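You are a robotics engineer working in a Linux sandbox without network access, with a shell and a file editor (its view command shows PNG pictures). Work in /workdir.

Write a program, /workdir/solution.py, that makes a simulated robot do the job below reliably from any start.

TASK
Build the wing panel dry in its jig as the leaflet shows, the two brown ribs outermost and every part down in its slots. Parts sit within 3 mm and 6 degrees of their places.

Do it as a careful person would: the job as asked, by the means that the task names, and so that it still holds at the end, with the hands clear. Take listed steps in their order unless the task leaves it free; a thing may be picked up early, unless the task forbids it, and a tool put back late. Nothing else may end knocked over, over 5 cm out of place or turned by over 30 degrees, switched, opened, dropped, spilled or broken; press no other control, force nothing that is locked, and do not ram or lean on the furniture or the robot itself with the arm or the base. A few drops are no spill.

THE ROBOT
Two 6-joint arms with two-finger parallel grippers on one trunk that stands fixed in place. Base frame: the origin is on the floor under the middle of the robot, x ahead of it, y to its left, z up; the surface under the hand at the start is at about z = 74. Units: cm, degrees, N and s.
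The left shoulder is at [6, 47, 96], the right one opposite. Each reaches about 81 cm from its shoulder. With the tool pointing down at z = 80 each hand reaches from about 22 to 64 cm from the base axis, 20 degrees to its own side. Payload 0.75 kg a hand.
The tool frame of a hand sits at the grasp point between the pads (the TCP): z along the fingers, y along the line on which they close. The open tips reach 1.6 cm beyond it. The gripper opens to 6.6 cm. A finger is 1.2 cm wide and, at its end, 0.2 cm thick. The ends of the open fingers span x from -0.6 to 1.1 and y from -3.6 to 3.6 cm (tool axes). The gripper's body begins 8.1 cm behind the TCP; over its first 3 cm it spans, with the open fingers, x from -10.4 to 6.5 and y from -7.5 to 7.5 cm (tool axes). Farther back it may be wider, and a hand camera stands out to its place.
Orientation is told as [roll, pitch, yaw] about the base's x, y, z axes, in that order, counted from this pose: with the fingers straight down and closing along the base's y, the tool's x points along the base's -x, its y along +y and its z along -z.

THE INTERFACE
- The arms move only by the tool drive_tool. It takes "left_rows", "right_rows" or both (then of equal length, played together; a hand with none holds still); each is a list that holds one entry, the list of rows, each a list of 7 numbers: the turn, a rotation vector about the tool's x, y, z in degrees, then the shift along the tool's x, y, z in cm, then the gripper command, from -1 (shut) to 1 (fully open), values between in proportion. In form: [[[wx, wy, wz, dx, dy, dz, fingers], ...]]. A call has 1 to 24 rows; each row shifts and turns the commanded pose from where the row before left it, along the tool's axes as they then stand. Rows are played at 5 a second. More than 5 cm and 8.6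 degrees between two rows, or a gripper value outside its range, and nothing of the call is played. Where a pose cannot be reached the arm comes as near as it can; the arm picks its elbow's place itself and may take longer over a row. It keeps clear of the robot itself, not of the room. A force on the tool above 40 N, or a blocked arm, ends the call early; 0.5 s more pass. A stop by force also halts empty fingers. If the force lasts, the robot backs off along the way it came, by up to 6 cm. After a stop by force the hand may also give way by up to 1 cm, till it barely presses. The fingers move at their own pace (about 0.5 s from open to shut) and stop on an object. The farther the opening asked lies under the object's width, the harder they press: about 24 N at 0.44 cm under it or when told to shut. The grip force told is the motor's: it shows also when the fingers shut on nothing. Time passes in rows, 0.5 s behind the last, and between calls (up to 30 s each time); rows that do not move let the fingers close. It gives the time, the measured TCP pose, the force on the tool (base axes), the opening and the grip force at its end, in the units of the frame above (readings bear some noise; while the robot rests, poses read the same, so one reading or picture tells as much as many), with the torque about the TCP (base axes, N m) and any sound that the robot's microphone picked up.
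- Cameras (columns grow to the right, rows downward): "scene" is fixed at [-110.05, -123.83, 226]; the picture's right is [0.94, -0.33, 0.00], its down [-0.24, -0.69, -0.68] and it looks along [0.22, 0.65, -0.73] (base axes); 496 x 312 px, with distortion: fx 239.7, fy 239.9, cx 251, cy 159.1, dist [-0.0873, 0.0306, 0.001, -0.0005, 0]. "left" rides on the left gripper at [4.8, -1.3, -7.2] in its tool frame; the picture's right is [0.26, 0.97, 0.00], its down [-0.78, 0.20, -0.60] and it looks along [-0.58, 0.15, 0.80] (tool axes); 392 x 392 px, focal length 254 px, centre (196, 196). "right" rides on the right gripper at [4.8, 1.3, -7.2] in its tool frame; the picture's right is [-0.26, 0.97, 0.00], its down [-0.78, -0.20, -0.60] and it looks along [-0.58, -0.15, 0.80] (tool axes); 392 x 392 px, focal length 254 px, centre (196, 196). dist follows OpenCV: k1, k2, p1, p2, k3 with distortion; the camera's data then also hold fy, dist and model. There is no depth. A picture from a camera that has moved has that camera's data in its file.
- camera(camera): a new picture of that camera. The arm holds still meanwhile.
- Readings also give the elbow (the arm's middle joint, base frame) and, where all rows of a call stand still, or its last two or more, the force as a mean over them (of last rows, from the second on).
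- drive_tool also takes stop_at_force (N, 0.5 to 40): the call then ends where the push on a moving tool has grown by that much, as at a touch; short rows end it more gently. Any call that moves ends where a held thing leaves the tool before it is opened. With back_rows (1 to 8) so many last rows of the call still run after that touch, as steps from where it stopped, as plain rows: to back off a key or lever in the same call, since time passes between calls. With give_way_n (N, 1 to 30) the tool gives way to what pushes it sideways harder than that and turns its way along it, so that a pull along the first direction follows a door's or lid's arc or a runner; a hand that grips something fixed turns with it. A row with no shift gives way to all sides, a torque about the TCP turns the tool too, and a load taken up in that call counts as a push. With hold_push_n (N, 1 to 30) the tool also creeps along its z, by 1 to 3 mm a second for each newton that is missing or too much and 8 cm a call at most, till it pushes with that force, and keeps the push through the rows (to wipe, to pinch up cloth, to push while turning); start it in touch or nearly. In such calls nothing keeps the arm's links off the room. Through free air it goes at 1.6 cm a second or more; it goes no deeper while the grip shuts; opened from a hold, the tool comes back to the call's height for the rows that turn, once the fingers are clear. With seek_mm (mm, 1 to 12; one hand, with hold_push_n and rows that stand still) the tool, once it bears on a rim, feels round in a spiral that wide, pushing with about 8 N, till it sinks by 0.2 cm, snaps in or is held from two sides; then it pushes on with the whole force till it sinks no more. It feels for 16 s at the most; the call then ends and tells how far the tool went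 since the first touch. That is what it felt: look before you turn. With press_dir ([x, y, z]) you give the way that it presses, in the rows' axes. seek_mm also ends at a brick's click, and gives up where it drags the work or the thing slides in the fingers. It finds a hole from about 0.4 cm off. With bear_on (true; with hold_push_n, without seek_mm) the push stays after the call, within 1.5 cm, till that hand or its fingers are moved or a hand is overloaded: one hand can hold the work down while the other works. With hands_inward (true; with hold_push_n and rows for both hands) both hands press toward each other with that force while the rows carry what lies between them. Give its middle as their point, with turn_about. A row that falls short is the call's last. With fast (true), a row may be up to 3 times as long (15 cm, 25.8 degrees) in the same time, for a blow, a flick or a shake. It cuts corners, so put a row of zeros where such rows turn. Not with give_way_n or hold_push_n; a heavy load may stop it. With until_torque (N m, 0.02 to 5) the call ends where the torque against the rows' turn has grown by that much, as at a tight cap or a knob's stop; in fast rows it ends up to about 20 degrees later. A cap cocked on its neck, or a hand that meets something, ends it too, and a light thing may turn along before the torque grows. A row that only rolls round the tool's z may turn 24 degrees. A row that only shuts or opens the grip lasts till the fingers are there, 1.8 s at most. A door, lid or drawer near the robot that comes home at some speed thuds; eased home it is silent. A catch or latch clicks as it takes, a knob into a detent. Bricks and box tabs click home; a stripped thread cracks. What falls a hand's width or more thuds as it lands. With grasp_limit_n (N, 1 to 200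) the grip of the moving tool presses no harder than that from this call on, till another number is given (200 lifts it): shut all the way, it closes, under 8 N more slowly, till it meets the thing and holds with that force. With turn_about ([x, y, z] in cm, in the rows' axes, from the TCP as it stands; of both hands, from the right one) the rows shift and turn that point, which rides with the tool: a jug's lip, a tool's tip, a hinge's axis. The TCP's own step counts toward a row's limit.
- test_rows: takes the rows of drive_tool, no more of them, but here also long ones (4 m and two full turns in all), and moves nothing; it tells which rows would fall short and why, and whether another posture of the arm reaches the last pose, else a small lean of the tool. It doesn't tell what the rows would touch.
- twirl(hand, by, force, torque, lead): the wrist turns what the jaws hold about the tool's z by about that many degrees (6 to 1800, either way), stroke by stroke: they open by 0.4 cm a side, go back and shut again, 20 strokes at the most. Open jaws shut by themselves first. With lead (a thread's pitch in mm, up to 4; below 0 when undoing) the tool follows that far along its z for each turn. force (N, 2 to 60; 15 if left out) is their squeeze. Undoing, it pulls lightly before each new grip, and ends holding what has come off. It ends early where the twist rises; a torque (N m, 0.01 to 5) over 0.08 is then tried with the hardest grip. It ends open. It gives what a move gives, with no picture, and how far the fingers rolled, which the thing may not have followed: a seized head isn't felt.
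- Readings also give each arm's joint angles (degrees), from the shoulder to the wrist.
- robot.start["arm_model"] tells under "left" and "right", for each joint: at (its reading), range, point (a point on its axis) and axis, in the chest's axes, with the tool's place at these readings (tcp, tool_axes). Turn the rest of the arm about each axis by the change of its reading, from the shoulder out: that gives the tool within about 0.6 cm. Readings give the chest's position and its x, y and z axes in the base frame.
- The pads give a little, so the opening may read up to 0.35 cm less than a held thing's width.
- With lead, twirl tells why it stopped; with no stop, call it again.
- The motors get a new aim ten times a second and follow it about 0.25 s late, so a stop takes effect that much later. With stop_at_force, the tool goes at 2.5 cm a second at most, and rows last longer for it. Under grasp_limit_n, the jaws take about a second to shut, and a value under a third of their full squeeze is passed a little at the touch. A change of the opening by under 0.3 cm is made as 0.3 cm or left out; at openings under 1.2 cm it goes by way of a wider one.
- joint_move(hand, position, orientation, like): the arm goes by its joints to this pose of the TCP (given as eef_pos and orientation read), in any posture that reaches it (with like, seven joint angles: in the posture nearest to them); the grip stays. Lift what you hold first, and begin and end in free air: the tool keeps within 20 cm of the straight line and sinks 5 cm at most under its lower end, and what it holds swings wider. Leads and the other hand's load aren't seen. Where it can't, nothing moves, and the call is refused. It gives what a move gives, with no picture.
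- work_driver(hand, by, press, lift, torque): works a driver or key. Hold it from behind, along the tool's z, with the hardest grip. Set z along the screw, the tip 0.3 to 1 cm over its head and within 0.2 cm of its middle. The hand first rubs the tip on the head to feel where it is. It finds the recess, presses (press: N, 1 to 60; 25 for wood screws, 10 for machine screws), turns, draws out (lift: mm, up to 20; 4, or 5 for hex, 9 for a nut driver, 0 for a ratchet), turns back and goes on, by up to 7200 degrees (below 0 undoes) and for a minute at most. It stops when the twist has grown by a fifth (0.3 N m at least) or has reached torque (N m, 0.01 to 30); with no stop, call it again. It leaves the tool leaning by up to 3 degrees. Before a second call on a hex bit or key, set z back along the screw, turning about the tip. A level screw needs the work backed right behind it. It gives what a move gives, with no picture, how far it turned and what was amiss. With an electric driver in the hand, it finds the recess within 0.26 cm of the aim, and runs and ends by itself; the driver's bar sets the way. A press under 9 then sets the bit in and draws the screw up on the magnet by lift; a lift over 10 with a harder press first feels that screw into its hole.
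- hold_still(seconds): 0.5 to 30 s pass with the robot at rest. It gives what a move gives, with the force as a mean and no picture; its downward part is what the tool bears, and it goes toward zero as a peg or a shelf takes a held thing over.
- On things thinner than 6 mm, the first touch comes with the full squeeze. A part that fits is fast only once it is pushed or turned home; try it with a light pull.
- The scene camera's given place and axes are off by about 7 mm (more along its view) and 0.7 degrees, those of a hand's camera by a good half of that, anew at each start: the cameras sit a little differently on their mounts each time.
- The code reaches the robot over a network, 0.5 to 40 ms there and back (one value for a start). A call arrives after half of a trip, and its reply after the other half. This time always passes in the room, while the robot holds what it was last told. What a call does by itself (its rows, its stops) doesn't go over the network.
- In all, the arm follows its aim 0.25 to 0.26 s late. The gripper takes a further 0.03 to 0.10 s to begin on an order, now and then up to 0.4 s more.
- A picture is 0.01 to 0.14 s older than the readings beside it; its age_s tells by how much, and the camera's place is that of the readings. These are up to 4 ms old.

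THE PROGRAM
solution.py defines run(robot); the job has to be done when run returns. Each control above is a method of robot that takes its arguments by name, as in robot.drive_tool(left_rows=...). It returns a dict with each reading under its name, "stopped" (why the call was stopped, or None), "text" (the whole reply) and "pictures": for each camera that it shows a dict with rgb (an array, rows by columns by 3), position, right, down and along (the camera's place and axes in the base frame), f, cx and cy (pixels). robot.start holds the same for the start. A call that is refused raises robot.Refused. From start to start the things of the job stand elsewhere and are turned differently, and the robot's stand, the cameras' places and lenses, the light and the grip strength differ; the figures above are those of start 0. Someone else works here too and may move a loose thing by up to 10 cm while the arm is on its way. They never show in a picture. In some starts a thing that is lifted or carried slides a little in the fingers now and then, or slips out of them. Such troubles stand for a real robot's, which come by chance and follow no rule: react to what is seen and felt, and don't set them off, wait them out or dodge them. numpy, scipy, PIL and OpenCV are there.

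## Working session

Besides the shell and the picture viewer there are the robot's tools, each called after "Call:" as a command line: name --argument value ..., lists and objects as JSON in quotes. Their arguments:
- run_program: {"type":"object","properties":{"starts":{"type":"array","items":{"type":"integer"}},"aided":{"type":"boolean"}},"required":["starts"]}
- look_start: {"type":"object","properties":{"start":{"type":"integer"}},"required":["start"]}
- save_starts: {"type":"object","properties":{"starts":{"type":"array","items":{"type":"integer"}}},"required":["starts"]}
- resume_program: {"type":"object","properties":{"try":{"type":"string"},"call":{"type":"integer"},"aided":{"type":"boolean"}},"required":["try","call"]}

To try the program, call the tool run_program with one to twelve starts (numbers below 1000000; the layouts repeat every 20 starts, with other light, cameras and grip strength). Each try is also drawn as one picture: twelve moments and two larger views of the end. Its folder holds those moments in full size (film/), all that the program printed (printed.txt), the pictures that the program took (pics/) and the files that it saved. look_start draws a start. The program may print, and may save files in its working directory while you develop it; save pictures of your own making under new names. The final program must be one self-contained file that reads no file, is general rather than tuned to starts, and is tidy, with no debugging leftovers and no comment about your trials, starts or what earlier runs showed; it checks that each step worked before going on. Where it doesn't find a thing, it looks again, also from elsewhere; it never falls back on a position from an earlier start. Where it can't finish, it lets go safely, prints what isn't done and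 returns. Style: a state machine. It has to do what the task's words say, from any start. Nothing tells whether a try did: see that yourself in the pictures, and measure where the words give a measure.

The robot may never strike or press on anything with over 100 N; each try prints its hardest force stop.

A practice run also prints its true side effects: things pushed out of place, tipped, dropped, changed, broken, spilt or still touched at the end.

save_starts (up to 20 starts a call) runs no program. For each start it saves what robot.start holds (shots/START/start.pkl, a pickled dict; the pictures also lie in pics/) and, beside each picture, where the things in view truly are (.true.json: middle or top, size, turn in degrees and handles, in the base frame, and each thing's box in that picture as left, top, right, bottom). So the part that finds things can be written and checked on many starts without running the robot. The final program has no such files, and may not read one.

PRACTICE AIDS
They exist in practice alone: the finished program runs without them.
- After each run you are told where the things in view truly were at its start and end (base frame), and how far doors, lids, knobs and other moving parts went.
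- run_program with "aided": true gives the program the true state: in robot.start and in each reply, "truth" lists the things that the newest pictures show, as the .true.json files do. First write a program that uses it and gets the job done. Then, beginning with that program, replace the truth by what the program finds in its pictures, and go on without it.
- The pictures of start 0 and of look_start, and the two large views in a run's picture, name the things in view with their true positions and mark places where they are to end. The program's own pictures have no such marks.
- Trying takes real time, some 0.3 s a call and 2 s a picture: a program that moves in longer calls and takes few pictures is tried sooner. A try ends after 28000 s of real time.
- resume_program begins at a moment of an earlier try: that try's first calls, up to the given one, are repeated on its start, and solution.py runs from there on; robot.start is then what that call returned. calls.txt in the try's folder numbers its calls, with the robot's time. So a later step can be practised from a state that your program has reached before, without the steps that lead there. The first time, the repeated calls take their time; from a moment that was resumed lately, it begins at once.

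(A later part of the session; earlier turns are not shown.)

Call:
run_program --starts '[40,41,43,44,46,48,50,52,53,55,57,59]' --aided true

```text
start 40: the program ran to its end; ended at 1373 s after 717 calls; force stops 0; side effects: none; picture: runs/018_start40/film.png
truly, at the start (base frame, cm): main spar middle [39.4, 1.3, 76.0], turned -98.0 degrees; rear spar middle [35.4, 1.9, 75.5], turned -98.0 degrees; end rib middle [63.7, 40.8, 76.1], turned -96.0 degrees; foam core rib middle [64.5, 47.7, 76.1], turned -96.0 degrees; foam core rib middle [64.1, 44.2, 76.1], turned -96.0 degrees; foam core rib middle [63.3, 37.3, 76.1], turned -96.0 degrees; foam core rib middle [62.9, 33.8, 76.1], turned -96.0 degrees; foam core rib middle [62.2, 26.8, 76.1], turned -96.0 degrees; end rib middle [62.6, 30.3, 76.1], turned -96.0 degrees; servo mount middle [43.4, 47.3, 75.5], turned -30.0 degrees; servo mount middle [39.5, 25.4, 75.5], turned -12.0 degrees; carbon tube middle [45.3, -25.9, 75.9], turned 6.0 degrees; spruce stringer middle [45.7, -29.9, 75.8], turned 6.0 degrees; leading edge strip middle [46.2, -34.6, 76.5], turned 6.0 degrees; trailing edge strip middle [63.8, -46.3, 74.6], turned 6.0 degrees; spar holder middle [37.4, 1.6, 74.8], turned -98.0 degrees
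truly, at the end (base frame, cm): main spar middle [52.2, 1.5, 77.6], turned -90.0 degrees; rear spar middle [59.7, 1.5, 77.1], turned -90.0 degrees; end rib middle [55.2, 16.5, 77.7], turned -90.0 degrees; foam core rib middle [55.2, -3.5, 77.7], turned -90.0 degrees; foam core rib middle [55.2, 11.5, 77.7], turned -90.0 degrees; foam core rib middle [55.2, -8.5, 77.7], turned -90.0 degrees; foam core rib middle [55.2, 1.5, 77.7], turned -90.0 degrees; foam core rib middle [55.2, 6.5, 77.7], turned -90.0 degrees; end rib middle [55.2, -13.5, 77.7], turned -90.0 degrees; servo mount middle [56.0, -5.9, 77.7], turned -89.0 degrees; servo mount middle [55.9, 9.0, 77.7], turned -90.0 degrees; carbon tube middle [50.1, 1.6, 78.4], turned 90.0 degrees; spruce stringer middle [57.7, 1.6, 78.2], turned 90.0 degrees; leading edge strip middle [47.6, 1.5, 77.3], turned -90.0 degrees; trailing edge strip middle [63.8, 1.5, 76.8], turned -90.0 degrees; blue mailer left front ear middle [38.0, -66.0, 74.1], turned to -0.0 degrees (shut 90.0, open 0.0)
truly, parts that move: blue mailer left front ear turns from 90 (shut) to 0 (open) degrees: -0 at the start, -0 to -0 on the way, -0 at the end; blue mailer left inner wall turns from 90 (shut) to 0 (open) degrees: 0 at the start, 0 to 0 on the way, 0 at the end; blue mailer left outer wall turns from 90 (shut) to 0 (open) degrees: -0 at the start, -0 to -0 on the way, -0 at the end; blue mailer front wall turns from 90 (shut) to 0 (open) degrees: 0 at the start, 0 to 0 on the way, 0 at the end; blue mailer left back ear turns from 90 (shut) to 0 (open) degrees: 0 at the start, 0 to 0 on the way, 0 at the end; blue mailer left lid wing turns from 90 (shut) to 0 (open) degrees: 0 at the start, 0 to 0 on the way, 0 at the end; blue mailer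 left wall top turns from 90 (shut) to 0 (open) degrees: 0 at the start, 0 to 0 on the way, 0 at the end
seated 15 troubles 0 None calls 717 clock 1373.1 cpu 193

start 41: the program ran to its end; ended at 1396 s after 717 calls; force stops 0; side effects: none; picture: runs/018_start41/film.png
truly, at the start (base frame, cm): main spar middle [34.0, -18.0, 76.0], turned -87.0 degrees; rear spar middle [30.0, -18.3, 75.5], turned -87.0 degrees; end rib middle [55.4, 19.1, 76.1], turned -97.0 degrees; foam core rib middle [56.2, 26.1, 76.1], turned -97.0 degrees; foam core rib middle [55.8, 22.6, 76.1], turned -97.0 degrees; foam core rib middle [55.0, 15.7, 76.1], turned -97.0 degrees; foam core rib middle [54.5, 12.2, 76.1], turned -97.0 degrees; foam core rib middle [53.7, 5.2, 76.1], turned -97.0 degrees; end rib middle [54.1, 8.7, 76.1], turned -97.0 degrees; servo mount middle [32.7, 22.1, 75.5], turned -77.0 degrees; servo mount middle [34.6, 7.6, 75.5], turned 170.0 degrees; carbon tube middle [41.7, -43.5, 75.9], turned 6.0 degrees; spruce stringer middle [42.1, -47.5, 75.8], turned 6.0 degrees; leading edge strip middle [47.2, -66.6, 75.1], turned -176.0 degrees; trailing edge strip middle [43.2, -58.4, 76.0], turned 6.0 degrees; rib holder middle [55.0, 15.7, 74.7], turned -97.0 degrees
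truly, at the end (base frame, cm): main spar middle [47.2, -18.5, 77.6], turned 90.0 degrees; rear spar middle [54.7, -18.5, 77.1], turned 90.0 degrees; end rib middle [50.3, -33.5, 77.7], turned -90.0 degrees; foam core rib middle [50.3, -28.5, 77.7], turned -90.0 degrees; foam core rib middle [50.3, -23.5, 77.7], turned -90.0 degrees; foam core rib middle [50.2, -18.5, 77.7], turned -90.0 degrees; foam core rib middle [50.2, -13.5, 77.7], turned -90.0 degrees; foam core rib middle [50.2, -8.5, 77.7], turned -90.0 degrees; end rib middle [50.2, -3.5, 77.7], turned -90.0 degrees; servo mount middle [51.1, -11.0, 77.7], turned -90.0 degrees; servo mount middle [51.0, -26.1, 77.7], turned -91.0 degrees; carbon tube middle [45.2, -18.3, 78.4], turned -90.0 degrees; spruce stringer middle [52.7, -18.5, 78.2], turned -90.0 degrees; leading edge strip middle [42.6, -18.4, 77.3], turned -90.0 degrees; trailing edge strip middle [58.9, -18.6, 76.8], turned -90.0 degrees; strip holder middle [42.6, -51.8, 75.0], turned -84.0 degrees
truly, parts that move: blue mailer left inner wall turns from 90 (shut) to 0 (open) degrees: 0 at the start, 0 to 0 on the way, 0 at the end; blue mailer left front ear turns from 90 (shut) to 0 (open) degrees: -0 at the start, -0 to -0 on the way, -0 at the end; blue mailer left outer wall turns from 90 (shut) to 0 (open) degrees: -0 at the start, -0 to -0 on the way, -0 at the end; blue mailer left wall top turns from 90 (shut) to 0 (open) degrees: 0 at the start, 0 to 0 on the way, 0 at the end; blue mailer left back ear turns from 90 (shut) to 0 (open) degrees: 0 at the start, 0 to 0 on the way, 0 at the end
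seated 15 troubles 0 None calls 717 clock 1395.5 cpu 209

start 43: the program ran to its end; ended at 1622 s after 841 calls; force stops 0; side effects: none; picture: runs/018_start43/film.png
truly, at the start (base frame, cm): main spar middle [42.8, -9.7, 76.0], turned -88.0 degrees; rear spar middle [38.8, -9.9, 75.5], turned -88.0 degrees; end rib middle [56.6, 26.3, 76.1], turned -83.0 degrees; foam core rib middle [55.7, 33.2, 76.1], turned -83.0 degrees; foam core rib middle [56.1, 29.7, 76.1], turned -83.0 degrees; foam core rib middle [57.0, 22.8, 76.1], turned -83.0 degrees; foam core rib middle [57.4, 19.3, 76.1], turned -83.0 degrees; foam core rib middle [58.3, 12.4, 76.1], turned -83.0 degrees; end rib middle [57.8, 15.8, 76.1], turned -83.0 degrees; servo mount middle [40.9, 16.7, 75.5], turned 92.0 degrees; servo mount middle [37.6, 24.9, 75.5], turned 96.0 degrees; carbon tube middle [53.0, -38.5, 75.9], turned -8.0 degrees; spruce stringer middle [52.5, -42.5, 75.8], turned -8.0 degrees; leading edge strip middle [51.9, -47.2, 76.5], turned -8.0 degrees; trailing edge strip middle [56.0, -57.9, 75.8], turned -156.0 degrees; spar holder middle [40.8, -9.8, 74.8], turned -88.0 degrees
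truly, at the end (base frame, cm): main spar middle [52.2, -13.5, 77.6], turned -90.0 degrees; rear spar middle [59.7, -13.5, 77.1], turned -90.0 degrees; end rib middle [55.2, -28.4, 77.7], turned -90.0 degrees; foam core rib middle [55.2, -23.4, 77.7], turned -90.0 degrees; foam core rib middle [55.2, -18.4, 77.7], turned -90.0 degrees; foam core rib middle [55.2, -13.5, 77.7], turned -90.0 degrees; foam core rib middle [55.2, -8.5, 77.7], turned -90.0 degrees; foam core rib middle [55.2, -3.4, 77.7], turned -90.0 degrees; end rib middle [55.2, 1.5, 77.7], turned -90.0 degrees; servo mount middle [56.0, -5.9, 77.7], turned -90.0 degrees; servo mount middle [56.0, -20.9, 77.7], turned -90.0 degrees; carbon tube middle [50.1, -13.5, 78.4], turned 90.0 degrees; spruce stringer middle [57.7, -13.5, 78.2], turned -90.0 degrees; leading edge strip middle [47.6, -13.5, 77.3], turned -90.0 degrees; trailing edge strip middle [63.8, -13.5, 76.8], turned -90.0 degrees; strip holder middle [51.9, -46.7, 75.0], turned -98.0 degrees
truly, parts that move: blue mailer left inner wall turns from 90 (shut) to 0 (open) degrees: 0 at the start, 0 to 0 on the way, 0 at the end
seated 15 troubles 1 the stringer is not down in its slots calls 841 clock 1621.9 cpu 216

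start 44: the program ran to its end; ended at 1324 s after 720 calls; force stops 0; side effects: none; picture: runs/018_start44/film.png
truly, at the start (base frame, cm): main spar middle [36.1, -7.8, 76.0], turned -85.0 degrees; rear spar middle [32.1, -8.2, 75.5], turned -85.0 degrees; end rib middle [55.1, 34.3, 76.1], turned -90.0 degrees; foam core rib middle [55.1, 41.3, 76.1], turned -90.0 degrees; foam core rib middle [55.1, 37.8, 76.1], turned -90.0 degrees; foam core rib middle [55.1, 30.8, 76.1], turned -90.0 degrees; foam core rib middle [55.2, 27.3, 76.1], turned -90.0 degrees; foam core rib middle [55.2, 20.3, 76.1], turned -90.0 degrees; end rib middle [55.2, 23.8, 76.1], turned -90.0 degrees; servo mount middle [33.6, 40.2, 75.5], turned 38.0 degrees; servo mount middle [37.8, 26.7, 75.5], turned -103.0 degrees; carbon tube middle [43.1, -29.6, 75.9], turned 1.0 degrees; spruce stringer middle [43.2, -33.6, 75.8], turned 1.0 degrees; leading edge strip middle [43.2, -38.3, 76.5], turned 1.0 degrees; trailing edge strip middle [52.0, -44.7, 76.0], turned -179.0 degrees; spar holder middle [34.1, -8.0, 74.8], turned -85.0 degrees
truly, at the end (base frame, cm): main spar middle [47.2, -3.5, 77.6], turned -90.0 degrees; rear spar middle [54.7, -3.5, 77.1], turned -90.0 degrees; end rib middle [50.2, 11.5, 77.7], turned -90.0 degrees; foam core rib middle [50.2, -13.6, 77.7], turned -90.0 degrees; foam core rib middle [50.2, -8.5, 77.7], turned -90.0 degrees; foam core rib middle [50.2, -3.5, 77.7], turned -90.0 degrees; foam core rib middle [50.2, 6.5, 77.7], turned -90.0 degrees; foam core rib middle [50.2, 1.5, 77.7], turned -90.0 degrees; end rib middle [50.2, -18.5, 77.7], turned -90.0 degrees; servo mount middle [51.0, 3.9, 77.7], turned -90.0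 degrees; servo mount middle [50.9, -11.1, 77.7], turned -90.0 degrees; carbon tube middle [45.1, -3.3, 78.4], turned -90.0 degrees; spruce stringer middle [52.7, -3.5, 78.2], turned -90.0 degrees; leading edge strip middle [42.6, -3.6, 77.3], turned -90.0 degrees; trailing edge strip middle [58.9, -3.6, 76.8], turned -90.0 degrees; blue mailer left inner wall middle [41.7, -63.1, 74.1], turned to 0.0 degrees (shut 90.0, open 0.0)
truly, parts that move: blue mailer left inner wall turns from 90 (shut) to 0 (open) degrees: 0 at the start, 0 to 0 on the way, 0 at the end; blue mailer left front ear turns from 90 (shut) to 0 (open) degrees: -0 at the start, -0 to -0 on the way, -0 at the end; blue mailer left outer wall turns from 90 (shut) to 0 (open) degrees: -0 at the start, -0 to -0 on the way, -0 at the end; blue mailer left wall top turns from 90 (shut) to 0 (open) degrees: 0 at the start, 0 to 0 on the way, 0 at the end; blue mailer left back ear turns from 90 (shut) to 0 (open) degrees: 0 at the start, 0 to 0 on the way, 0 at the end; blue mailer left lid wing turns from 90 (shut) to 0 (open) degrees: 0 at the start, 0 to 0 on the way, 0 at the end
seated 15 troubles 0 None calls 720 clock 1324.4 cpu 179

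start 46: the program ran to its end; ended at 1541 s after 821 calls; force stops 0; side effects: none; picture: runs/018_start46/film.png
truly, at the start (base frame, cm): main spar middle [38.3, -15.7, 76.0], turned -90.0 degrees; rear spar middle [29.5, -17.7, 74.9], turned 89.0 degrees; foam core rib middle [57.9, 3.9, 76.1], turned -88.0 degrees; carbon tube middle [41.2, -42.3, 75.9], turned 11.0 degrees; spruce stringer middle [42.0, -46.2, 75.8], turned 11.0 degrees; leading edge strip middle [42.9, -50.8, 76.5], turned 11.0 degrees; trailing edge strip middle [63.5, -62.7, 74.6], turned -173.0 degrees; spar holder middle [36.3, -15.7, 74.8], turned -90.0 degrees; strip holder middle [42.8, -50.3, 75.0], turned -79.0 degrees
truly, at the end (base frame, cm): main spar middle [47.2, -18.5, 77.6], turned -90.0 degrees; rear spar middle [54.7, -18.5, 77.1], turned -90.0 degrees; end rib middle [50.3, -3.5, 77.7], turned -90.0 degrees; foam core rib middle [50.2, -28.5, 77.7], turned -90.0 degrees; foam core rib middle [50.2, -18.4, 77.7], turned -90.0 degrees; foam core rib middle [50.2, -23.4, 77.7], turned -90.0 degrees; foam core rib middle [50.2, -13.5, 77.7], turned -90.0 degrees; foam core rib middle [50.3, -8.5, 77.7], turned -90.0 degrees; end rib middle [50.2, -33.5, 77.7], turned -90.0 degrees; servo mount middle [51.0, -11.0, 77.7], turned -90.0 degrees; servo mount middle [51.0, -25.9, 77.7], turned -90.0 degrees; carbon tube middle [45.1, -18.4, 78.4], turned -90.0 degrees; spruce stringer middle [52.7, -18.4, 78.2], turned -90.0 degrees; leading edge strip middle [42.6, -18.5, 77.3], turned -90.0 degrees; trailing edge strip middle [58.9, -18.5, 76.8], turned -90.0 degrees; strip holder middle [42.8, -50.3, 75.0], turned -79.0 degrees
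truly, parts that move: blue mailer left inner wall turns from 90 (shut) to 0 (open) degrees: 0 at the start, 0 to 0 on the way, 0 at the end; blue mailer left outer wall turns from 90 (shut) to 0 (open) degrees: -0 at the start, -0 to -0 on the way, -0 at the end; blue mailer left front ear turns from 90 (shut) to 0 (open) degrees: -0 at the start, -0 to -0 on the way, -0 at the end; blue mailer left back ear turns from 90 (shut) to 0 (open) degrees: 0 at the start, 0 to 0 on the way, 0 at the end; blue mailer left lid wing turns from 90 (shut) to 0 (open) degrees: 0 at the start, 0 to 0 on the way, 0 at the end
seated 15 troubles 0 None calls 821 clock 1541.4 cpu 227

start 48: the program ran to its end; ended at 1371 s after 734 calls; force stops 0; side effects: none; picture: runs/018_start48/film.png
truly, at the start (base frame, cm): main spar middle [41.2, -7.7, 76.0], turned -84.0 degrees; rear spar middle [37.2, -8.2, 75.5], turned -84.0 degrees; end rib middle [60.2, 29.7, 76.1], turned -86.0 degrees; foam core rib middle [59.6, 36.7, 76.1], turned -86.0 degrees; foam core rib middle [59.9, 33.2, 76.1], turned -86.0 degrees; foam core rib middle [60.4, 26.2, 76.1], turned -86.0 degrees; foam core rib middle [60.7, 22.7, 76.1], turned -86.0 degrees; foam core rib middle [61.2, 15.7, 76.1], turned -86.0 degrees; end rib middle [61.0, 19.2, 76.1], turned -86.0 degrees; servo mount middle [37.7, 15.7, 75.5], turned -31.0 degrees; servo mount middle [37.0, 28.2, 75.5], turned 86.0 degrees; carbon tube middle [47.0, -32.4, 75.9], turned -11.0 degrees; spruce stringer middle [46.2, -36.4, 75.8], turned -11.0 degrees; leading edge strip middle [45.3, -41.0, 76.5], turned -11.0 degrees; trailing edge strip middle [58.9, -56.0, 74.8], turned -141.0 degrees; spar holder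 middle [39.2, -7.9, 74.8], turned -84.0 degrees
truly, at the end (base frame, cm): main spar middle [52.2, -8.4, 77.6], turned -90.0 degrees; rear spar middle [59.7, -8.5, 77.1], turned -90.0 degrees; end rib middle [55.2, 6.5, 77.7], turned -90.0 degrees; foam core rib middle [55.2, -18.4, 77.7], turned -90.0 degrees; foam core rib middle [55.2, -13.4, 77.7], turned -90.0 degrees; foam core rib middle [55.2, -8.4, 77.7], turned -90.0 degrees; foam core rib middle [55.2, -3.4, 77.7], turned -90.0 degrees; foam core rib middle [55.2, 1.5, 77.7], turned -90.0 degrees; end rib middle [55.2, -23.5, 77.7], turned -90.0 degrees; servo mount middle [56.0, -15.9, 77.7], turned -89.0 degrees; servo mount middle [56.0, -1.0, 77.7], turned -90.0 degrees; carbon tube middle [50.1, -8.4, 78.4], turned -90.0 degrees; spruce stringer middle [57.7, -8.5, 78.2], turned -90.0 degrees; leading edge strip middle [47.6, -8.6, 77.3], turned -90.0 degrees; trailing edge strip middle [63.8, -8.6, 76.8], turned -90.0 degrees; blue mailer left inner wall middle [46.7, -68.1, 74.2], turned to -0.0 degrees (shut 90.0, open 0.0)
truly, parts that move: blue mailer left inner wall turns from 90 (shut) to 0 (open) degrees: 0 at the start, 0 to 0 on the way, -0 at the end
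seated 15 troubles 0 None calls 734 clock 1370.7 cpu 187

start 50: the program ran to its end; ended at 1257 s after 684 calls; force stops 0; side effects: none; picture: runs/018_start50/film.png
truly, at the start (base frame, cm): main spar middle [32.2, 2.2, 76.0], turned -90.0 degrees; rear spar middle [28.2, 2.3, 75.5], turned -90.0 degrees; end rib middle [55.8, 37.6, 76.1], turned -79.0 degrees; foam core rib middle [54.4, 44.5, 76.1], turned -79.0 degrees; foam core rib middle [55.1, 41.0, 76.1], turned -79.0 degrees; foam core rib middle [56.5, 34.2, 76.1], turned -79.0 degrees; foam core rib middle [57.2, 30.7, 76.1], turned -79.0 degrees; foam core rib middle [58.6, 23.9, 76.1], turned -79.0 degrees; end rib middle [57.9, 27.3, 76.1], turned -79.0 degrees; servo mount middle [31.0, 34.3, 75.5], turned 144.0 degrees; servo mount middle [40.7, 26.7, 75.5], turned 41.0 degrees; carbon tube middle [43.6, -21.7, 75.9], turned 4.0 degrees; spruce stringer middle [43.9, -25.7, 75.8], turned 4.0 degrees; leading edge strip middle [44.2, -30.4, 76.5], turned 4.0 degrees; trailing edge strip middle [49.4, -40.3, 75.4], turned 169.0 degrees; spar holder middle [30.2, 2.2, 74.8], turned -90.0 degrees
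truly, at the end (base frame, cm): main spar middle [47.2, 1.5, 77.6], turned -90.0 degrees; rear spar middle [54.7, 1.5, 77.1], turned -90.0 degrees; end rib middle [50.2, 16.5, 77.7], turned -90.0 degrees; foam core rib middle [50.2, 11.5, 77.7], turned -90.0 degrees; foam core rib middle [50.2, -8.5, 77.7], turned -90.0 degrees; foam core rib middle [50.2, 6.5, 77.7], turned -90.0 degrees; foam core rib middle [50.2, 1.5, 77.7], turned -91.0 degrees; foam core rib middle [50.2, -3.5, 77.7], turned -90.0 degrees; end rib middle [50.2, -13.5, 77.7], turned -90.0 degrees; servo mount middle [50.9, -6.0, 77.7], turned -90.0 degrees; servo mount middle [50.9, 9.0, 77.7], turned -90.0 degrees; carbon tube middle [45.1, 1.4, 78.4], turned -90.0 degrees; spruce stringer middle [52.7, 1.4, 78.2], turned -90.0 degrees; leading edge strip middle [42.5, 1.5, 77.3], turned -90.0 degrees; trailing edge strip middle [58.8, 1.4, 76.8], turned -90.0 degrees; blue mailer left inner wall middle [41.7, -58.1, 74.1], turned to 0.0 degrees (shut 90.0, open 0.0)
truly, parts that move: blue mailer left inner wall turns from 90 (shut) to 0 (open) degrees: 0 at the start, 0 to 0 on the way, 0 at the end; blue mailer left outer wall turns from 90 (shut) to 0 (open) degrees: -0 at the start, -0 to -0 on the way, -0 at the end; blue mailer left back ear turns from 90 (shut) to 0 (open) degrees: 0 at the start, 0 to 0 on the way, 0 at the end; blue mailer left lid wing turns from 90 (shut) to 0 (open) degrees: 0 at the start, 0 to 0 on the way, 0 at the end; blue mailer left front ear turns from 90 (shut) to 0 (open) degrees: -0 at the start, -0 to -0 on the way, -0 at the end; blue mailer front wall turns from 90 (shut) to 0 (open) degrees: 0 at the start, 0 to 0 on the way, 0 at the end
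seated 15 troubles 0 None calls 684 clock 1256.5 cpu 176

start 52: the program ran to its end; ended at 1374 s after 715 calls; force stops 0; side effects: none; picture: runs/018_start52/film.png
truly, at the start (base frame, cm): main spar middle [39.9, 0.5, 76.0], turned -84.0 degrees; rear spar middle [36.0, 0.0, 75.5], turned -84.0 degrees; end rib middle [52.4, 35.3, 76.1], turned -93.0 degrees; foam core rib middle [52.8, 42.3, 76.1], turned -93.0 degrees; foam core rib middle [52.6, 38.8, 76.1], turned -93.0 degrees; foam core rib middle [52.2, 31.8, 76.1], turned -93.0 degrees; foam core rib middle [51.9, 28.3, 76.1], turned -93.0 degrees; foam core rib middle [51.5, 21.4, 76.1], turned -93.0 degrees; end rib middle [51.7, 24.9, 76.1], turned -93.0 degrees; servo mount middle [39.5, 25.3, 75.5], turned -78.0 degrees; servo mount middle [38.5, 36.9, 75.5], turned 6.0 degrees; carbon tube middle [49.8, -25.1, 75.9], turned 1.0 degrees; spruce stringer middle [49.9, -29.1, 75.8], turned 1.0 degrees; leading edge strip middle [50.0, -33.8, 76.5], turned 1.0 degrees; trailing edge strip middle [53.0, -48.1, 74.6], turned 178.0 degrees; rib holder middle [52.2, 31.8, 74.7], turned -93.0 degrees
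truly, at the end (base frame, cm): main spar middle [52.2, -3.5, 77.6], turned -90.0 degrees; rear spar middle [59.7, -3.5, 77.1], turned -90.0 degrees; end rib middle [55.1, -18.5, 77.7], turned -90.0 degrees; foam core rib middle [55.2, -13.5, 77.7], turned -91.0 degrees; foam core rib middle [55.2, -8.5, 77.7], turned -90.0 degrees; foam core rib middle [55.2, -3.5, 77.7], turned -90.0 degrees; foam core rib middle [55.2, 1.5, 77.7], turned -90.0 degrees; foam core rib middle [55.2, 6.5, 77.7], turned -90.0 degrees; end rib middle [55.2, 11.5, 77.7], turned -91.0 degrees; servo mount middle [56.0, -10.9, 77.7], turned -90.0 degrees; servo mount middle [56.0, 4.1, 77.7], turned -90.0 degrees; carbon tube middle [50.1, -3.4, 78.4], turned 90.0 degrees; spruce stringer middle [57.7, -3.5, 78.2], turned 90.0 degrees; leading edge strip middle [47.6, -3.5, 77.3], turned -90.0 degrees; trailing edge strip middle [63.8, -3.4, 76.8], turned -90.0 degrees; blue mailer left inner wall middle [46.7, -63.1, 74.1], turned to 0.0 degrees (shut 90.0, open 0.0)
truly, parts that move: blue mailer left inner wall turns from 90 (shut) to 0 (open) degrees: 0 at the start, 0 to 0 on the way, 0 at the end; blue mailer left front ear turns from 90 (shut) to 0 (open) degrees: -0 at the start, -0 to -0 on the way, -0 at the end
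seated 15 troubles 0 None calls 715 clock 1374.0 cpu 178

start 53: the program ran to its end; ended at 1576 s after 813 calls; force stops 0; side effects: none; picture: runs/018_start53/film.png
truly, at the start (base frame, cm): main spar middle [32.8, -21.6, 76.0], turned -87.0 degrees; rear spar middle [28.8, -21.8, 75.5], turned -87.0 degrees; end rib middle [55.8, 19.1, 76.1], turned -92.0 degrees; foam core rib middle [56.0, 26.1, 76.1], turned -92.0 degrees; foam core rib middle [55.9, 22.6, 76.1], turned -92.0 degrees; foam core rib middle [55.7, 15.6, 76.1], turned -92.0 degrees; foam core rib middle [55.6, 12.1, 76.1], turned -92.0 degrees; foam core rib middle [55.4, 5.1, 76.1], turned -92.0 degrees; end rib middle [55.5, 8.6, 76.1], turned -92.0 degrees; servo mount middle [36.8, 9.4, 75.5], turned 111.0 degrees; servo mount middle [32.4, 18.9, 75.5], turned -50.0 degrees; carbon tube middle [44.3, -43.1, 75.9], turned 0.0 degrees; spruce stringer middle [44.2, -47.1, 75.8], turned 0.0 degrees; leading edge strip middle [54.6, -65.0, 75.1], turned -1.0 degrees; trailing edge strip middle [43.9, -56.2, 76.0], turned -14.0 degrees; spar holder middle [30.8, -21.7, 74.8], turned -87.0 degrees
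truly, at the end (base frame, cm): main spar middle [47.2, -18.5, 77.6], turned 90.0 degrees; rear spar middle [54.7, -18.5, 77.1], turned 90.0 degrees; end rib middle [50.2, -33.5, 77.7], turned -90.0 degrees; foam core rib middle [50.2, -28.5, 77.7], turned -90.0 degrees; foam core rib middle [50.2, -23.5, 77.7], turned -90.0 degrees; foam core rib middle [50.2, -18.5, 77.7], turned -90.0 degrees; foam core rib middle [50.2, -13.5, 77.7], turned -90.0 degrees; foam core rib middle [50.2, -8.5, 77.7], turned -90.0 degrees; end rib middle [50.2, -3.5, 77.7], turned -90.0 degrees; servo mount middle [51.1, -25.9, 77.7], turned -90.0 degrees; servo mount middle [51.0, -11.0, 77.7], turned -90.0 degrees; carbon tube middle [45.0, -18.6, 78.4], turned -90.0 degrees; spruce stringer middle [52.6, -18.6, 78.2], turned -90.0 degrees; leading edge strip middle [42.5, -18.5, 77.3], turned -90.0 degrees; trailing edge strip middle [58.9, -18.5, 76.8], turned -90.0 degrees; strip holder middle [44.2, -51.3, 75.0], turned -90.0 degrees
truly, parts that move: blue mailer left inner wall turns from 90 (shut) to 0 (open) degrees: 0 at the start, 0 to 0 on the way, 0 at the end; blue mailer left front ear turns from 90 (shut) to 0 (open) degrees: -0 at the start, -0 to -0 on the way, -0 at the end; blue mailer left outer wall turns from 90 (shut) to 0 (open) degrees: -0 at the start, -0 to -0 on the way, -0 at the end; blue mailer left wall top turns from 90 (shut) to 0 (open) degrees: 0 at the start, 0 to 0 on the way, 0 at the end
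seated 15 troubles 0 None calls 813 clock 1576.1 cpu 230

start 55: the program ran to its end; ended at 1537 s after 770 calls; force stops 0; side effects: none; picture: runs/018_start55/film.png
truly, at the start (base frame, cm): main spar middle [36.7, 3.2, 76.0], turned -81.0 degrees; rear spar middle [32.8, 2.5, 75.5], turned -81.0 degrees; end rib middle [52.0, 33.5, 76.1], turned -79.0 degrees; foam core rib middle [50.7, 40.4, 76.1], turned -79.0 degrees; foam core rib middle [51.4, 36.9, 76.1], turned -79.0 degrees; foam core rib middle [52.6, 30.1, 76.1], turned -79.0 degrees; foam core rib middle [53.3, 26.6, 76.1], turned -79.0 degrees; foam core rib middle [54.6, 19.7, 76.1], turned -79.0 degrees; end rib middle [53.9, 23.2, 76.1], turned -79.0 degrees; servo mount middle [38.1, 43.0, 75.5], turned -30.0 degrees; servo mount middle [35.6, 29.5, 75.5], turned -12.0 degrees; carbon tube middle [51.0, -29.1, 75.9], turned -2.0 degrees; spruce stringer middle [50.9, -33.1, 75.8], turned -2.0 degrees; leading edge strip middle [50.7, -37.8, 76.5], turned -2.0 degrees; trailing edge strip middle [51.3, -50.6, 75.6], turned -146.0 degrees; spar holder middle [34.8, 2.9, 74.8], turned -81.0 degrees
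truly, at the end (base frame, cm): main spar middle [47.2, -3.5, 77.6], turned -90.0 degrees; rear spar middle [54.7, -3.5, 77.1], turned -90.0 degrees; end rib middle [50.1, 11.5, 77.7], turned -90.0 degrees; foam core rib middle [50.2, -13.5, 77.7], turned -90.0 degrees; foam core rib middle [50.2, -8.5, 77.7], turned -90.0 degrees; foam core rib middle [50.1, 6.5, 77.7], turned -90.0 degrees; foam core rib middle [50.1, -3.5, 77.7], turned -90.0 degrees; foam core rib middle [50.1, 1.5, 77.7], turned -90.0 degrees; end rib middle [50.2, -18.5, 77.7], turned -90.0 degrees; servo mount middle [51.0, -11.0, 77.7], turned -90.0 degrees; servo mount middle [51.0, 4.0, 77.7], turned -90.0 degrees; carbon tube middle [45.0, -3.4, 78.4], turned 90.0 degrees; spruce stringer middle [52.6, -3.2, 78.2], turned -90.0 degrees; leading edge strip middle [42.6, -3.4, 77.3], turned -90.0 degrees; trailing edge strip middle [58.8, -3.5, 76.8], turned -90.0 degrees; blue mailer left inner wall middle [41.7, -63.1, 74.1], turned to 0.0 degrees (shut 90.0, open 0.0)
truly, parts that move: blue mailer left inner wall turns from 90 (shut) to 0 (open) degrees: 0 at the start, 0 to 0 on the way, 0 at the end; blue mailer left front ear turns from 90 (shut) to 0 (open) degrees: -0 at the start, -0 to -0 on the way, -0 at the end; blue mailer left outer wall turns from 90 (shut) to 0 (open) degrees: -0 at the start, -0 to -0 on the way, -0 at the end; blue mailer left back ear turns from 90 (shut) to 0 (open) degrees: 0 at the start, 0 to 0 on the way, 0 at the end; blue mailer front wall turns from 90 (shut) to 0 (open) degrees: 0 at the start, 0 to 0 on the way, 0 at the end; blue mailer left lid wing turns from 90 (shut) to 0 (open) degrees: 0 at the start, 0 to 0 on the way, 0 at the end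; blue mailer left wall top turns from 90 (shut) to 0 (open) degrees: -0 at the start, -0 to -0 on the way, -0 at the end
seated 15 troubles 0 None calls 770 clock 1536.7 cpu 240

start 57: the program ran to its end; ended at 1485 s after 789 calls; force stops 0; side effects: none; picture: runs/018_start57/film.png
truly, at the start (base frame, cm): main spar middle [38.2, -5.7, 76.0], turned -85.0 degrees; rear spar middle [34.3, -6.0, 75.5], turned -85.0 degrees; end rib middle [60.6, 29.8, 76.1], turned -84.0 degrees; foam core rib middle [59.8, 36.7, 76.1], turned -84.0 degrees; foam core rib middle [60.2, 33.3, 76.1], turned -84.0 degrees; foam core rib middle [61.0, 26.3, 76.1], turned -84.0 degrees; foam core rib middle [61.4, 22.8, 76.1], turned -84.0 degrees; foam core rib middle [62.1, 15.9, 76.1], turned -84.0 degrees; end rib middle [61.7, 19.3, 76.1], turned -84.0 degrees; servo mount middle [39.2, 20.7, 75.5], turned -35.0 degrees; servo mount middle [41.0, 31.6, 75.5], turned -168.0 degrees; carbon tube middle [51.4, -34.2, 75.9], turned 5.0 degrees; spruce stringer middle [51.8, -38.2, 75.8], turned 5.0 degrees; leading edge strip middle [51.7, -56.2, 75.1], turned -1.0 degrees; trailing edge strip middle [52.7, -49.2, 76.0], turned 5.0 degrees; spar holder middle [36.2, -5.9, 74.8], turned -85.0 degrees
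truly, at the end (base frame, cm): main spar middle [52.2, -8.5, 77.6], turned -90.0 degrees; rear spar middle [59.7, -8.5, 77.1], turned -90.0 degrees; end rib middle [55.2, 6.5, 77.7], turned -90.0 degrees; foam core rib middle [55.2, -18.5, 77.7], turned -90.0 degrees; foam core rib middle [55.2, -13.5, 77.7], turned -90.0 degrees; foam core rib middle [55.2, -8.5, 77.7], turned -90.0 degrees; foam core rib middle [55.2, 1.5, 77.7], turned -90.0 degrees; foam core rib middle [55.2, -3.5, 77.7], turned -90.0 degrees; end rib middle [55.2, -23.5, 77.7], turned -90.0 degrees; servo mount middle [56.0, -1.0, 77.7], turned -90.0 degrees; servo mount middle [56.0, -15.9, 77.7], turned -90.0 degrees; carbon tube middle [50.1, -8.5, 78.4], turned 90.0 degrees; spruce stringer middle [57.7, -8.7, 78.2], turned 90.0 degrees; leading edge strip middle [47.6, -8.5, 77.3], turned -90.0 degrees; trailing edge strip middle [63.8, -8.6, 76.8], turned -90.0 degrees; blue mailer left inner wall middle [46.7, -68.1, 74.1], turned to 0.0 degrees (shut 90.0, open 0.0)
truly, parts that move: blue mailer left inner wall turns from 90 (shut) to 0 (open) degrees: 0 at the start, 0 to 0 on the way, 0 at the end; blue mailer left wall top turns from 90 (shut) to 0 (open) degrees: 0 at the start, 0 to 0 on the way, 0 at the end; blue mailer left front ear turns from 90 (shut) to 0 (open) degrees: -0 at the start, -0 to -0 on the way, -0 at the end
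seated 15 troubles 0 None calls 789 clock 1484.7 cpu 200

start 59: the program ran to its end; ended at 1785 s after 849 calls; force stops 0; side effects: none; picture: runs/018_start59/film.png
truly, at the start (base frame, cm): main spar middle [38.2, -6.1, 76.0], turned -94.0 degrees; rear spar middle [34.2, -5.8, 75.5], turned -94.0 degrees; end rib middle [60.9, 29.4, 76.1], turned -79.0 degrees; foam core rib middle [59.6, 36.3, 76.1], turned -79.0 degrees; foam core rib middle [60.3, 32.8, 76.1], turned -79.0 degrees; foam core rib middle [61.6, 26.0, 76.1], turned -79.0 degrees; foam core rib middle [62.3, 22.5, 76.1], turned -79.0 degrees; foam core rib middle [63.6, 15.6, 76.1], turned -79.0 degrees; end rib middle [62.9, 19.1, 76.1], turned -79.0 degrees; servo mount middle [45.3, 22.1, 75.5], turned 118.0 degrees; servo mount middle [46.2, 32.4, 75.5], turned 107.0 degrees; carbon tube middle [53.6, -31.5, 75.9], turned -4.0 degrees; spruce stringer middle [53.3, -35.5, 75.8], turned -4.0 degrees; leading edge strip middle [53.0, -40.2, 76.5], turned -4.0 degrees; trailing edge strip middle [51.7, -54.2, 75.5], turned 25.0 degrees; spar holder middle [36.2, -6.0, 74.8], turned -94.0 degrees
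truly, at the end (base frame, cm): main spar middle [52.2, -8.5, 77.6], turned -90.0 degrees; rear spar middle [59.7, -8.5, 77.1], turned -90.0 degrees; end rib middle [55.2, 6.5, 77.7], turned -90.0 degrees; foam core rib middle [55.2, -13.5, 77.7], turned -90.0 degrees; foam core rib middle [55.2, -8.5, 77.7], turned -90.0 degrees; foam core rib middle [55.2, -3.5, 77.7], turned -90.0 degrees; foam core rib middle [55.2, 1.6, 77.7], turned -90.0 degrees; foam core rib middle [55.2, -18.5, 77.7], turned -90.0 degrees; end rib middle [55.2, -23.5, 77.7], turned -90.0 degrees; servo mount middle [56.0, -16.0, 77.7], turned -90.0 degrees; servo mount middle [56.0, -0.9, 77.7], turned -90.0 degrees; carbon tube middle [50.1, -8.6, 78.4], turned 90.0 degrees; spruce stringer middle [57.7, -8.4, 78.2], turned 90.0 degrees; leading edge strip middle [47.6, -8.5, 77.3], turned -90.0 degrees; trailing edge strip middle [63.8, -8.6, 76.8], turned -90.0 degrees; blue mailer left inner wall middle [46.7, -68.1, 74.1], turned to 0.0 degrees (shut 90.0, open 0.0)
truly, parts that move: blue mailer left inner wall turns from 90 (shut) to 0 (open) degrees: 0 at the start, 0 to 0 on the way, 0 at the end; blue mailer left front ear turns from 90 (shut) to 0 (open) degrees: -0 at the start, -0 to -0 on the way, -0 at the end; blue mailer left outer wall turns from 90 (shut) to 0 (open) degrees: -0 at the start, -0 to -0 on the way, -0 at the end; blue mailer left back ear turns from 90 (shut) to 0 (open) degrees: 0 at the start, 0 to 0 on the way, 0 at the end; blue mailer left lid wing turns from 90 (shut) to 0 (open) degrees: 0 at the start, 0 to 0 on the way, 0 at the end; blue mailer back wall turns from 90 (shut) to 0 (open) degrees: -0 at the start, -0 to -0 on the way, -0 at the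 end; blue mailer lid turns from 90 (shut) to 0 (open) degrees: -0 at the start, -0 to -0 on the way, -0 at the end; blue mailer left wall top turns from 90 (shut) to 0 (open) degrees: 0 at the start, 0 to 0 on the way, 0 at the end
seated 15 troubles 5 the trailing edge is not where it was calls 849 clock 1785.2 cpu 371
```

```bash
cd /workdir; for k in 40 41 43 44 46 48 50 52 53 55 57 59; do echo "== $k: $(grep -c '] press' runs/018_start$k/notes.txt) presses, $(grep -c '] scrutinise' runs/018_start$k/notes.txt) scrut, $(grep -c '] check' runs/018_start$k/notes.txt) checks, picks $(grep -c '] pick' runs/018_start$k/notes.txt), aims $(grep -c '] aim' runs/018_start$k/notes.txt), inserts $(grep -c '] insert' runs/018_start$k/notes.txt)"; grep -E '\] press|TROUBLE|INTERR' runs/018_start$k/notes.txt | cut -c1-120; done
```

```text
== 40: 1 presses, 2 scrut, 1 checks, picks 21, aims 21, inserts 21
[682] press trailing edge right way [-1.25 -0.06 -0.89] z [ 0.56  0.32 -0.77]
== 41: 0 presses, 0 scrut, 1 checks, picks 22, aims 22, inserts 22
== 43: 1 presses, 3 scrut, 1 checks, picks 24, aims 24, inserts 24
   TROUBLE 1 the stringer is not down in its slots
[816] press trailing edge right way [-0.95  0.03 -0.65] z [ 0.51  0.14 -0.85]
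== 44: 0 presses, 1 scrut, 1 checks, picks 21, aims 22, inserts 21
== 46: 0 presses, 0 scrut, 1 checks, picks 23, aims 23, inserts 23
== 48: 0 presses, 0 scrut, 1 checks, picks 21, aims 21, inserts 21
== 50: 0 presses, 0 scrut, 1 checks, picks 19, aims 19, inserts 19
== 52: 1 presses, 2 scrut, 1 checks, picks 20, aims 20, inserts 20
[680] press trailing edge left way [-1.43  0.06 -0.89] z [ 0.56 -0.32 -0.77]
== 53: 1 presses, 2 scrut, 1 checks, picks 24, aims 25, inserts 24
[754] press leading edge right way [ 0.31  0.01 -0.32] z [ 0.  0. -1.]
== 55: 0 presses, 5 scrut, 5 checks, picks 20, aims 20, inserts 20
== 57: 0 presses, 0 scrut, 1 checks, picks 23, aims 23, inserts 23
== 59: 1 presses, 3 scrut, 1 checks, picks 23, aims 26, inserts 22
   TROUBLE 1 the foam rib is not where it was
   TROUBLE 1 the foam rib is not where it was
   TROUBLE 2 a foam rib was not found
   INTERRUPTED the fingers missed the trailing edge
   TROUBLE 1 the fingers missed the trailing edge
   TROUBLE 2 the trailing edge is not where it was
[820] press trailing edge right way [ 0.02  0.05 -0.46] z [ 0.37  0.37 -0.85]
```

```bash
cd /workdir && awk '/TROUBLE 1/{f=1} {a[NR]=$0} END{for(i=1;i<=NR;i++) if(a[i]~/TROUBLE 1/){s=i-22; break}; for(i=s;i<=NR;i++) print a[i]}' runs/018_start59/notes.txt | grep -v '^     ' | cut -c1-190 | head -130
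```

```text
[245] aim
   located foam rib 0.12 356 [-0.35  0.01 -0.13  0.36  2.18  0.39] max [0.36 0.06 0.39]
   in hand [0. 0. 0. 0. 0. 0.] width 0.54
[249] carry
[252] aim
   located foam rib 0.11 409 [-0.01  0.09  0.25  0.58 -1.87  1.26] max [0.11 0.23 0.47]
   in hand [0. 0. 0. 0. 0. 0.] width 0.54
[256] carry
[261] aim
   located foam rib 0.06 221 [ 0.02  0.01 -0.32  0.56  0.78  0.97] max [0.13 0.06 0.41]
   in hand [0. 0. 0. 0. 0. 0.] width 0.54
[262] insert
[266] release
[269] inspect
   located foam rib 0.18 382 [0.06 0.15 0.06 0.33 0.32 1.26] max [0.29 0.09 0.1 ]
   rest [35.   -8.   74.55] 
[272] scrutinise
   located foam rib 0.11 892 [-0.09  0.07 -0.64 -2.14  0.84  1.31] max [0.27 0.1  0.75]
   TROUBLE 1 the foam rib is not where it was
   rest [35.   -8.   74.55] 
[281] survey
   match_standing foam rib 0.42 497 [34.97 -3.53 75.5 ] [-0.   -0.03  1.  ]
   match_fallen foam rib 0.42 498 [34.97 -3.53 75.49] [-0.   -0.03  1.  ]
   missing {}
   found spar holder [38.71 -7.04 74.88] up [-0.  0.  1.] heading -180
   found foam rib [34.97 -3.53 75.5 ] up [-0.   -0.03  1.  ] heading -90
[292] examine
   match_standing foam rib 0.42 794 [35.   -3.57 75.51] [-0.    0.01  1.  ]
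   match_fallen foam rib 0.42 796 [35.   -3.57 75.52] [-0.    0.01  1.  ]
   examined foam rib [35.   -3.57 75.51] up [-0.    0.01  1.  ] heading -90
[299] approach foam rib right cost 0.7 lean 0 at [1.35 0.   1.  ] [35.   -3.57 75.51] up [-0.    0.01  1.  ] heading -90
   located foam rib 0.36 370 [ 0.06  0.01  0.14 -0.34 -0.27  0.21] max [0.04 0.06 0.17]
[302] pick
   width 0.51 grasp [-0.02  0.    0.    0.   -0.22 -0.  ]
[309] carry
[310] aim
   located foam rib 0.53 374 [-0.02  0.03 -0.3  -0.14 -2.29  0.  ] max [0.13 0.04 0.57]
   in hand [ 0.06  0.03 -0.24  0.14 -2.29  0.  ] width 0.51
[314] insert
[321] release
[324] inspect
   located foam rib 0.39 498 [0.06 0.08 0.07 0.5  0.12 0.3 ] max [0.07 0.11 0.08]
   SEAT [ 55.09 -18.95  76.15] OK
[328] approach foam rib left cost 3.7 lean 42 at [1.35 0.   1.87] [61.8  25.51 76.1 ] up [0. 0. 1.] heading 10
   located foam rib 0.0 426 [-0.    0.01  0.    0.04  0.01  0.  ] max [0.   0.01 0.  ]
   TROUBLE 1 the foam rib is not where it was
[332] survey
   missing {'foam rib': 2}
   found foam rib [55.94 38.61 76.11] up [0. 0. 1.] heading 6
   found foam rib [56.7  31.67 76.1 ] up [ 0. -0.  1.] heading 6
   found rib holder [56.81 31.72 74.72] up [-0. -0.  1.] heading -174
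   TROUBLE 2 a foam rib was not found
[338] survey
   missing {}
   found foam rib [55.54 41.97 76.43] up [-0.02  0.02  1.  ] heading 7
   found foam rib [44.24 26.17 75.85] up [ 0.04 -0.01  1.  ] heading 11
[344] approach foam rib left cost 4.7 lean 42 at [1.35 0.   1.87] [44.24 26.17 75.85] up [ 0.04 -0.01  1.  ] heading 11
   located foam rib 0.48 443 [-0.    0.02  0.03  0.23 -0.27 -0.08] max [0.02 0.03 0.06]
[346] pick
   width 0.51 grasp [ 0.02  0.   -0.05  0.    0.16 -0.  ]
[353] carry
[354] aim
   located foam rib 0.46 328 [ 0.   -0.01 -0.17  0.08 -0.46  0.12] max [0.02 0.03 0.22]
   in hand [ 0.12 -0.01 -0.11 -0.14 -0.46  0.04] width 0.51
[358] insert
[365] release
[368] inspect
   located foam rib 0.35 464 [-0.03 -0.07 -0.   -0.1  -0.28 -0.08] max [0.04 0.08 0.04]
   SEAT [55.25  1.04 76.15] OK
[372] approach foam rib left cost 5.5 lean 0 at [1.35 0.   1.  ] [55.54 41.97 76.43] up [-0.02  0.02  1.  ] heading 7
   located foam rib 0.62 327 [-0.06  0.03 -0.01 -1.2  -0.05 -0.28] max [0.08 0.11 0.02]
[377] pick
   width 0.51 grasp [ 0.02  0.   -0.04  0.   -0.07  0.  ]
[384] carry
[385] aim
   located foam rib 0.61 216 [ 0.11 -0.04 -0.11 -0.21 -0.61  0.01] max [0.05 0.11 0.18]
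   in hand [ 0.1   0.04 -0.1  -0.21  0.61  0.01] width 0.51
[386] insert
[389] release
[392] inspect
   located foam rib 0.49 292 [ 0.07  0.06  0.05 -0.21  0.23  0.48] max [0.12 0.09 0.08]
   rest [32.  0. 74.] 
[395] approach foam rib right cost 0.4 lean 12 at [1.35 0.   1.08] [31.94  0.08 75.57] up [-0. -0.  1.] heading 90
   located foam rib 0.45 388 [ 0.05  0.12 -0.03  2.36  0.35 -0.66] max [0.19 0.07 0.09]
[400] pick
   width 0.51 grasp [ 0.13  0.   -0.08  0.    0.08 -0.  ]
[407] carry
[410] aim
   located foam rib 0.5 377 [ 0.08  0.03 -0.18  0.03 -2.66  0.01] max [0.09 0.03 0.5 ]
   in hand [ 0.01  0.03 -0.12 -0.03 -2.66  0.  ] width 0.51
[414] insert
[421] release
[424] inspect
   located foam rib 0.35 493 [-0.01 -0.    0.06  0.23  0.06  0.27] max [0.01 0.04 0.06]
   SEAT [ 55.13 -13.96  76.15] OK
[428] approach foam rib left cost 5.9 lean 0 at [1.35 0.   1.  ] [55.94 38.61 76.11] up [0. 0. 1.] heading 6
   located foam rib 0.61 333 [-0.    0.01  0.1  -0.49  0.    0.16] max [0.01 0.04 0.1 ]
[432] pick
   width 0.51 grasp [-0.03  0.   -0.07  0.    0.04  0.  ]
[439] carry
[440] aim
   located foam rib 0.65 218 [ 0.02 -0.03 -0.02 -0.38  0.08 -0.04] max [0.04 0.02 0.03]
   in hand [ 0.02  0.03 -0.02 -0.38 -0.08 -0.04] width 0.51
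[441] insert
[445] release
[448] inspect
   located foam rib 0.52 299 [-0.28  0.11  0.4   5.08  1.29 -0.83] max [0.2  0.29 0.58]
   rest [33.  4. 74.] 
[451] approach foam rib right cost 0.8 lean 24 at [1.35 0.   1.16] [33.02  3.75 75.91] up [-0.02  0.09  1.  ] heading 89
   located foam rib 0.39 406 [ 0.03  0.04  0.12  1.81 -0.26  0.03] max [0.06 0.03 0.16]
[456] pick
   width 0.51 grasp [-0.05 -0.   -0.06  0.   -0.03  0.  ]
[464] carry
[467] aim
   located foam rib 0.43 381 [ 0.15  0.04 -0.47  0.63 -0.83  0.54] max [0.16 0.1  0.57]
   in hand [ 0.07  0.03 -0.47 -0.8  -0.83  0.23] width 0.51
[471] insert
[476] release
[479] inspect
   located foam rib 0.33 466 [0.02 0.08 0.03 1.01 0.13 0.48] max [0.03 0.14 0.05]
   SEAT [55.17 -8.96 76.15] OK
[483] approach foam rib left cost 6.9 lean 0 at [-1.9  0.   1. ] [56.7  31.67 76.1 ] up [ 0. -0.  1.] heading 6
   located foam rib 0.6 364 [ 0.01 -0.02  0.06 -0.19 -0.01  0.04] max [0.01 0.02 0.06]
[488] pick
   width 0.51 grasp [0.1  0.   0.02 0.   0.38 0.  ]
[495] carry
[496] aim
   located foam rib 0.7 204 [ 0.07 -0.01  0.05 -0.03 -0.62 -0.05] max [0.03 0.07 0.12]
   in hand [ 0.06  0.    0.03 -0.03  0.62 -0.05] width 0.51
[497] insert
```

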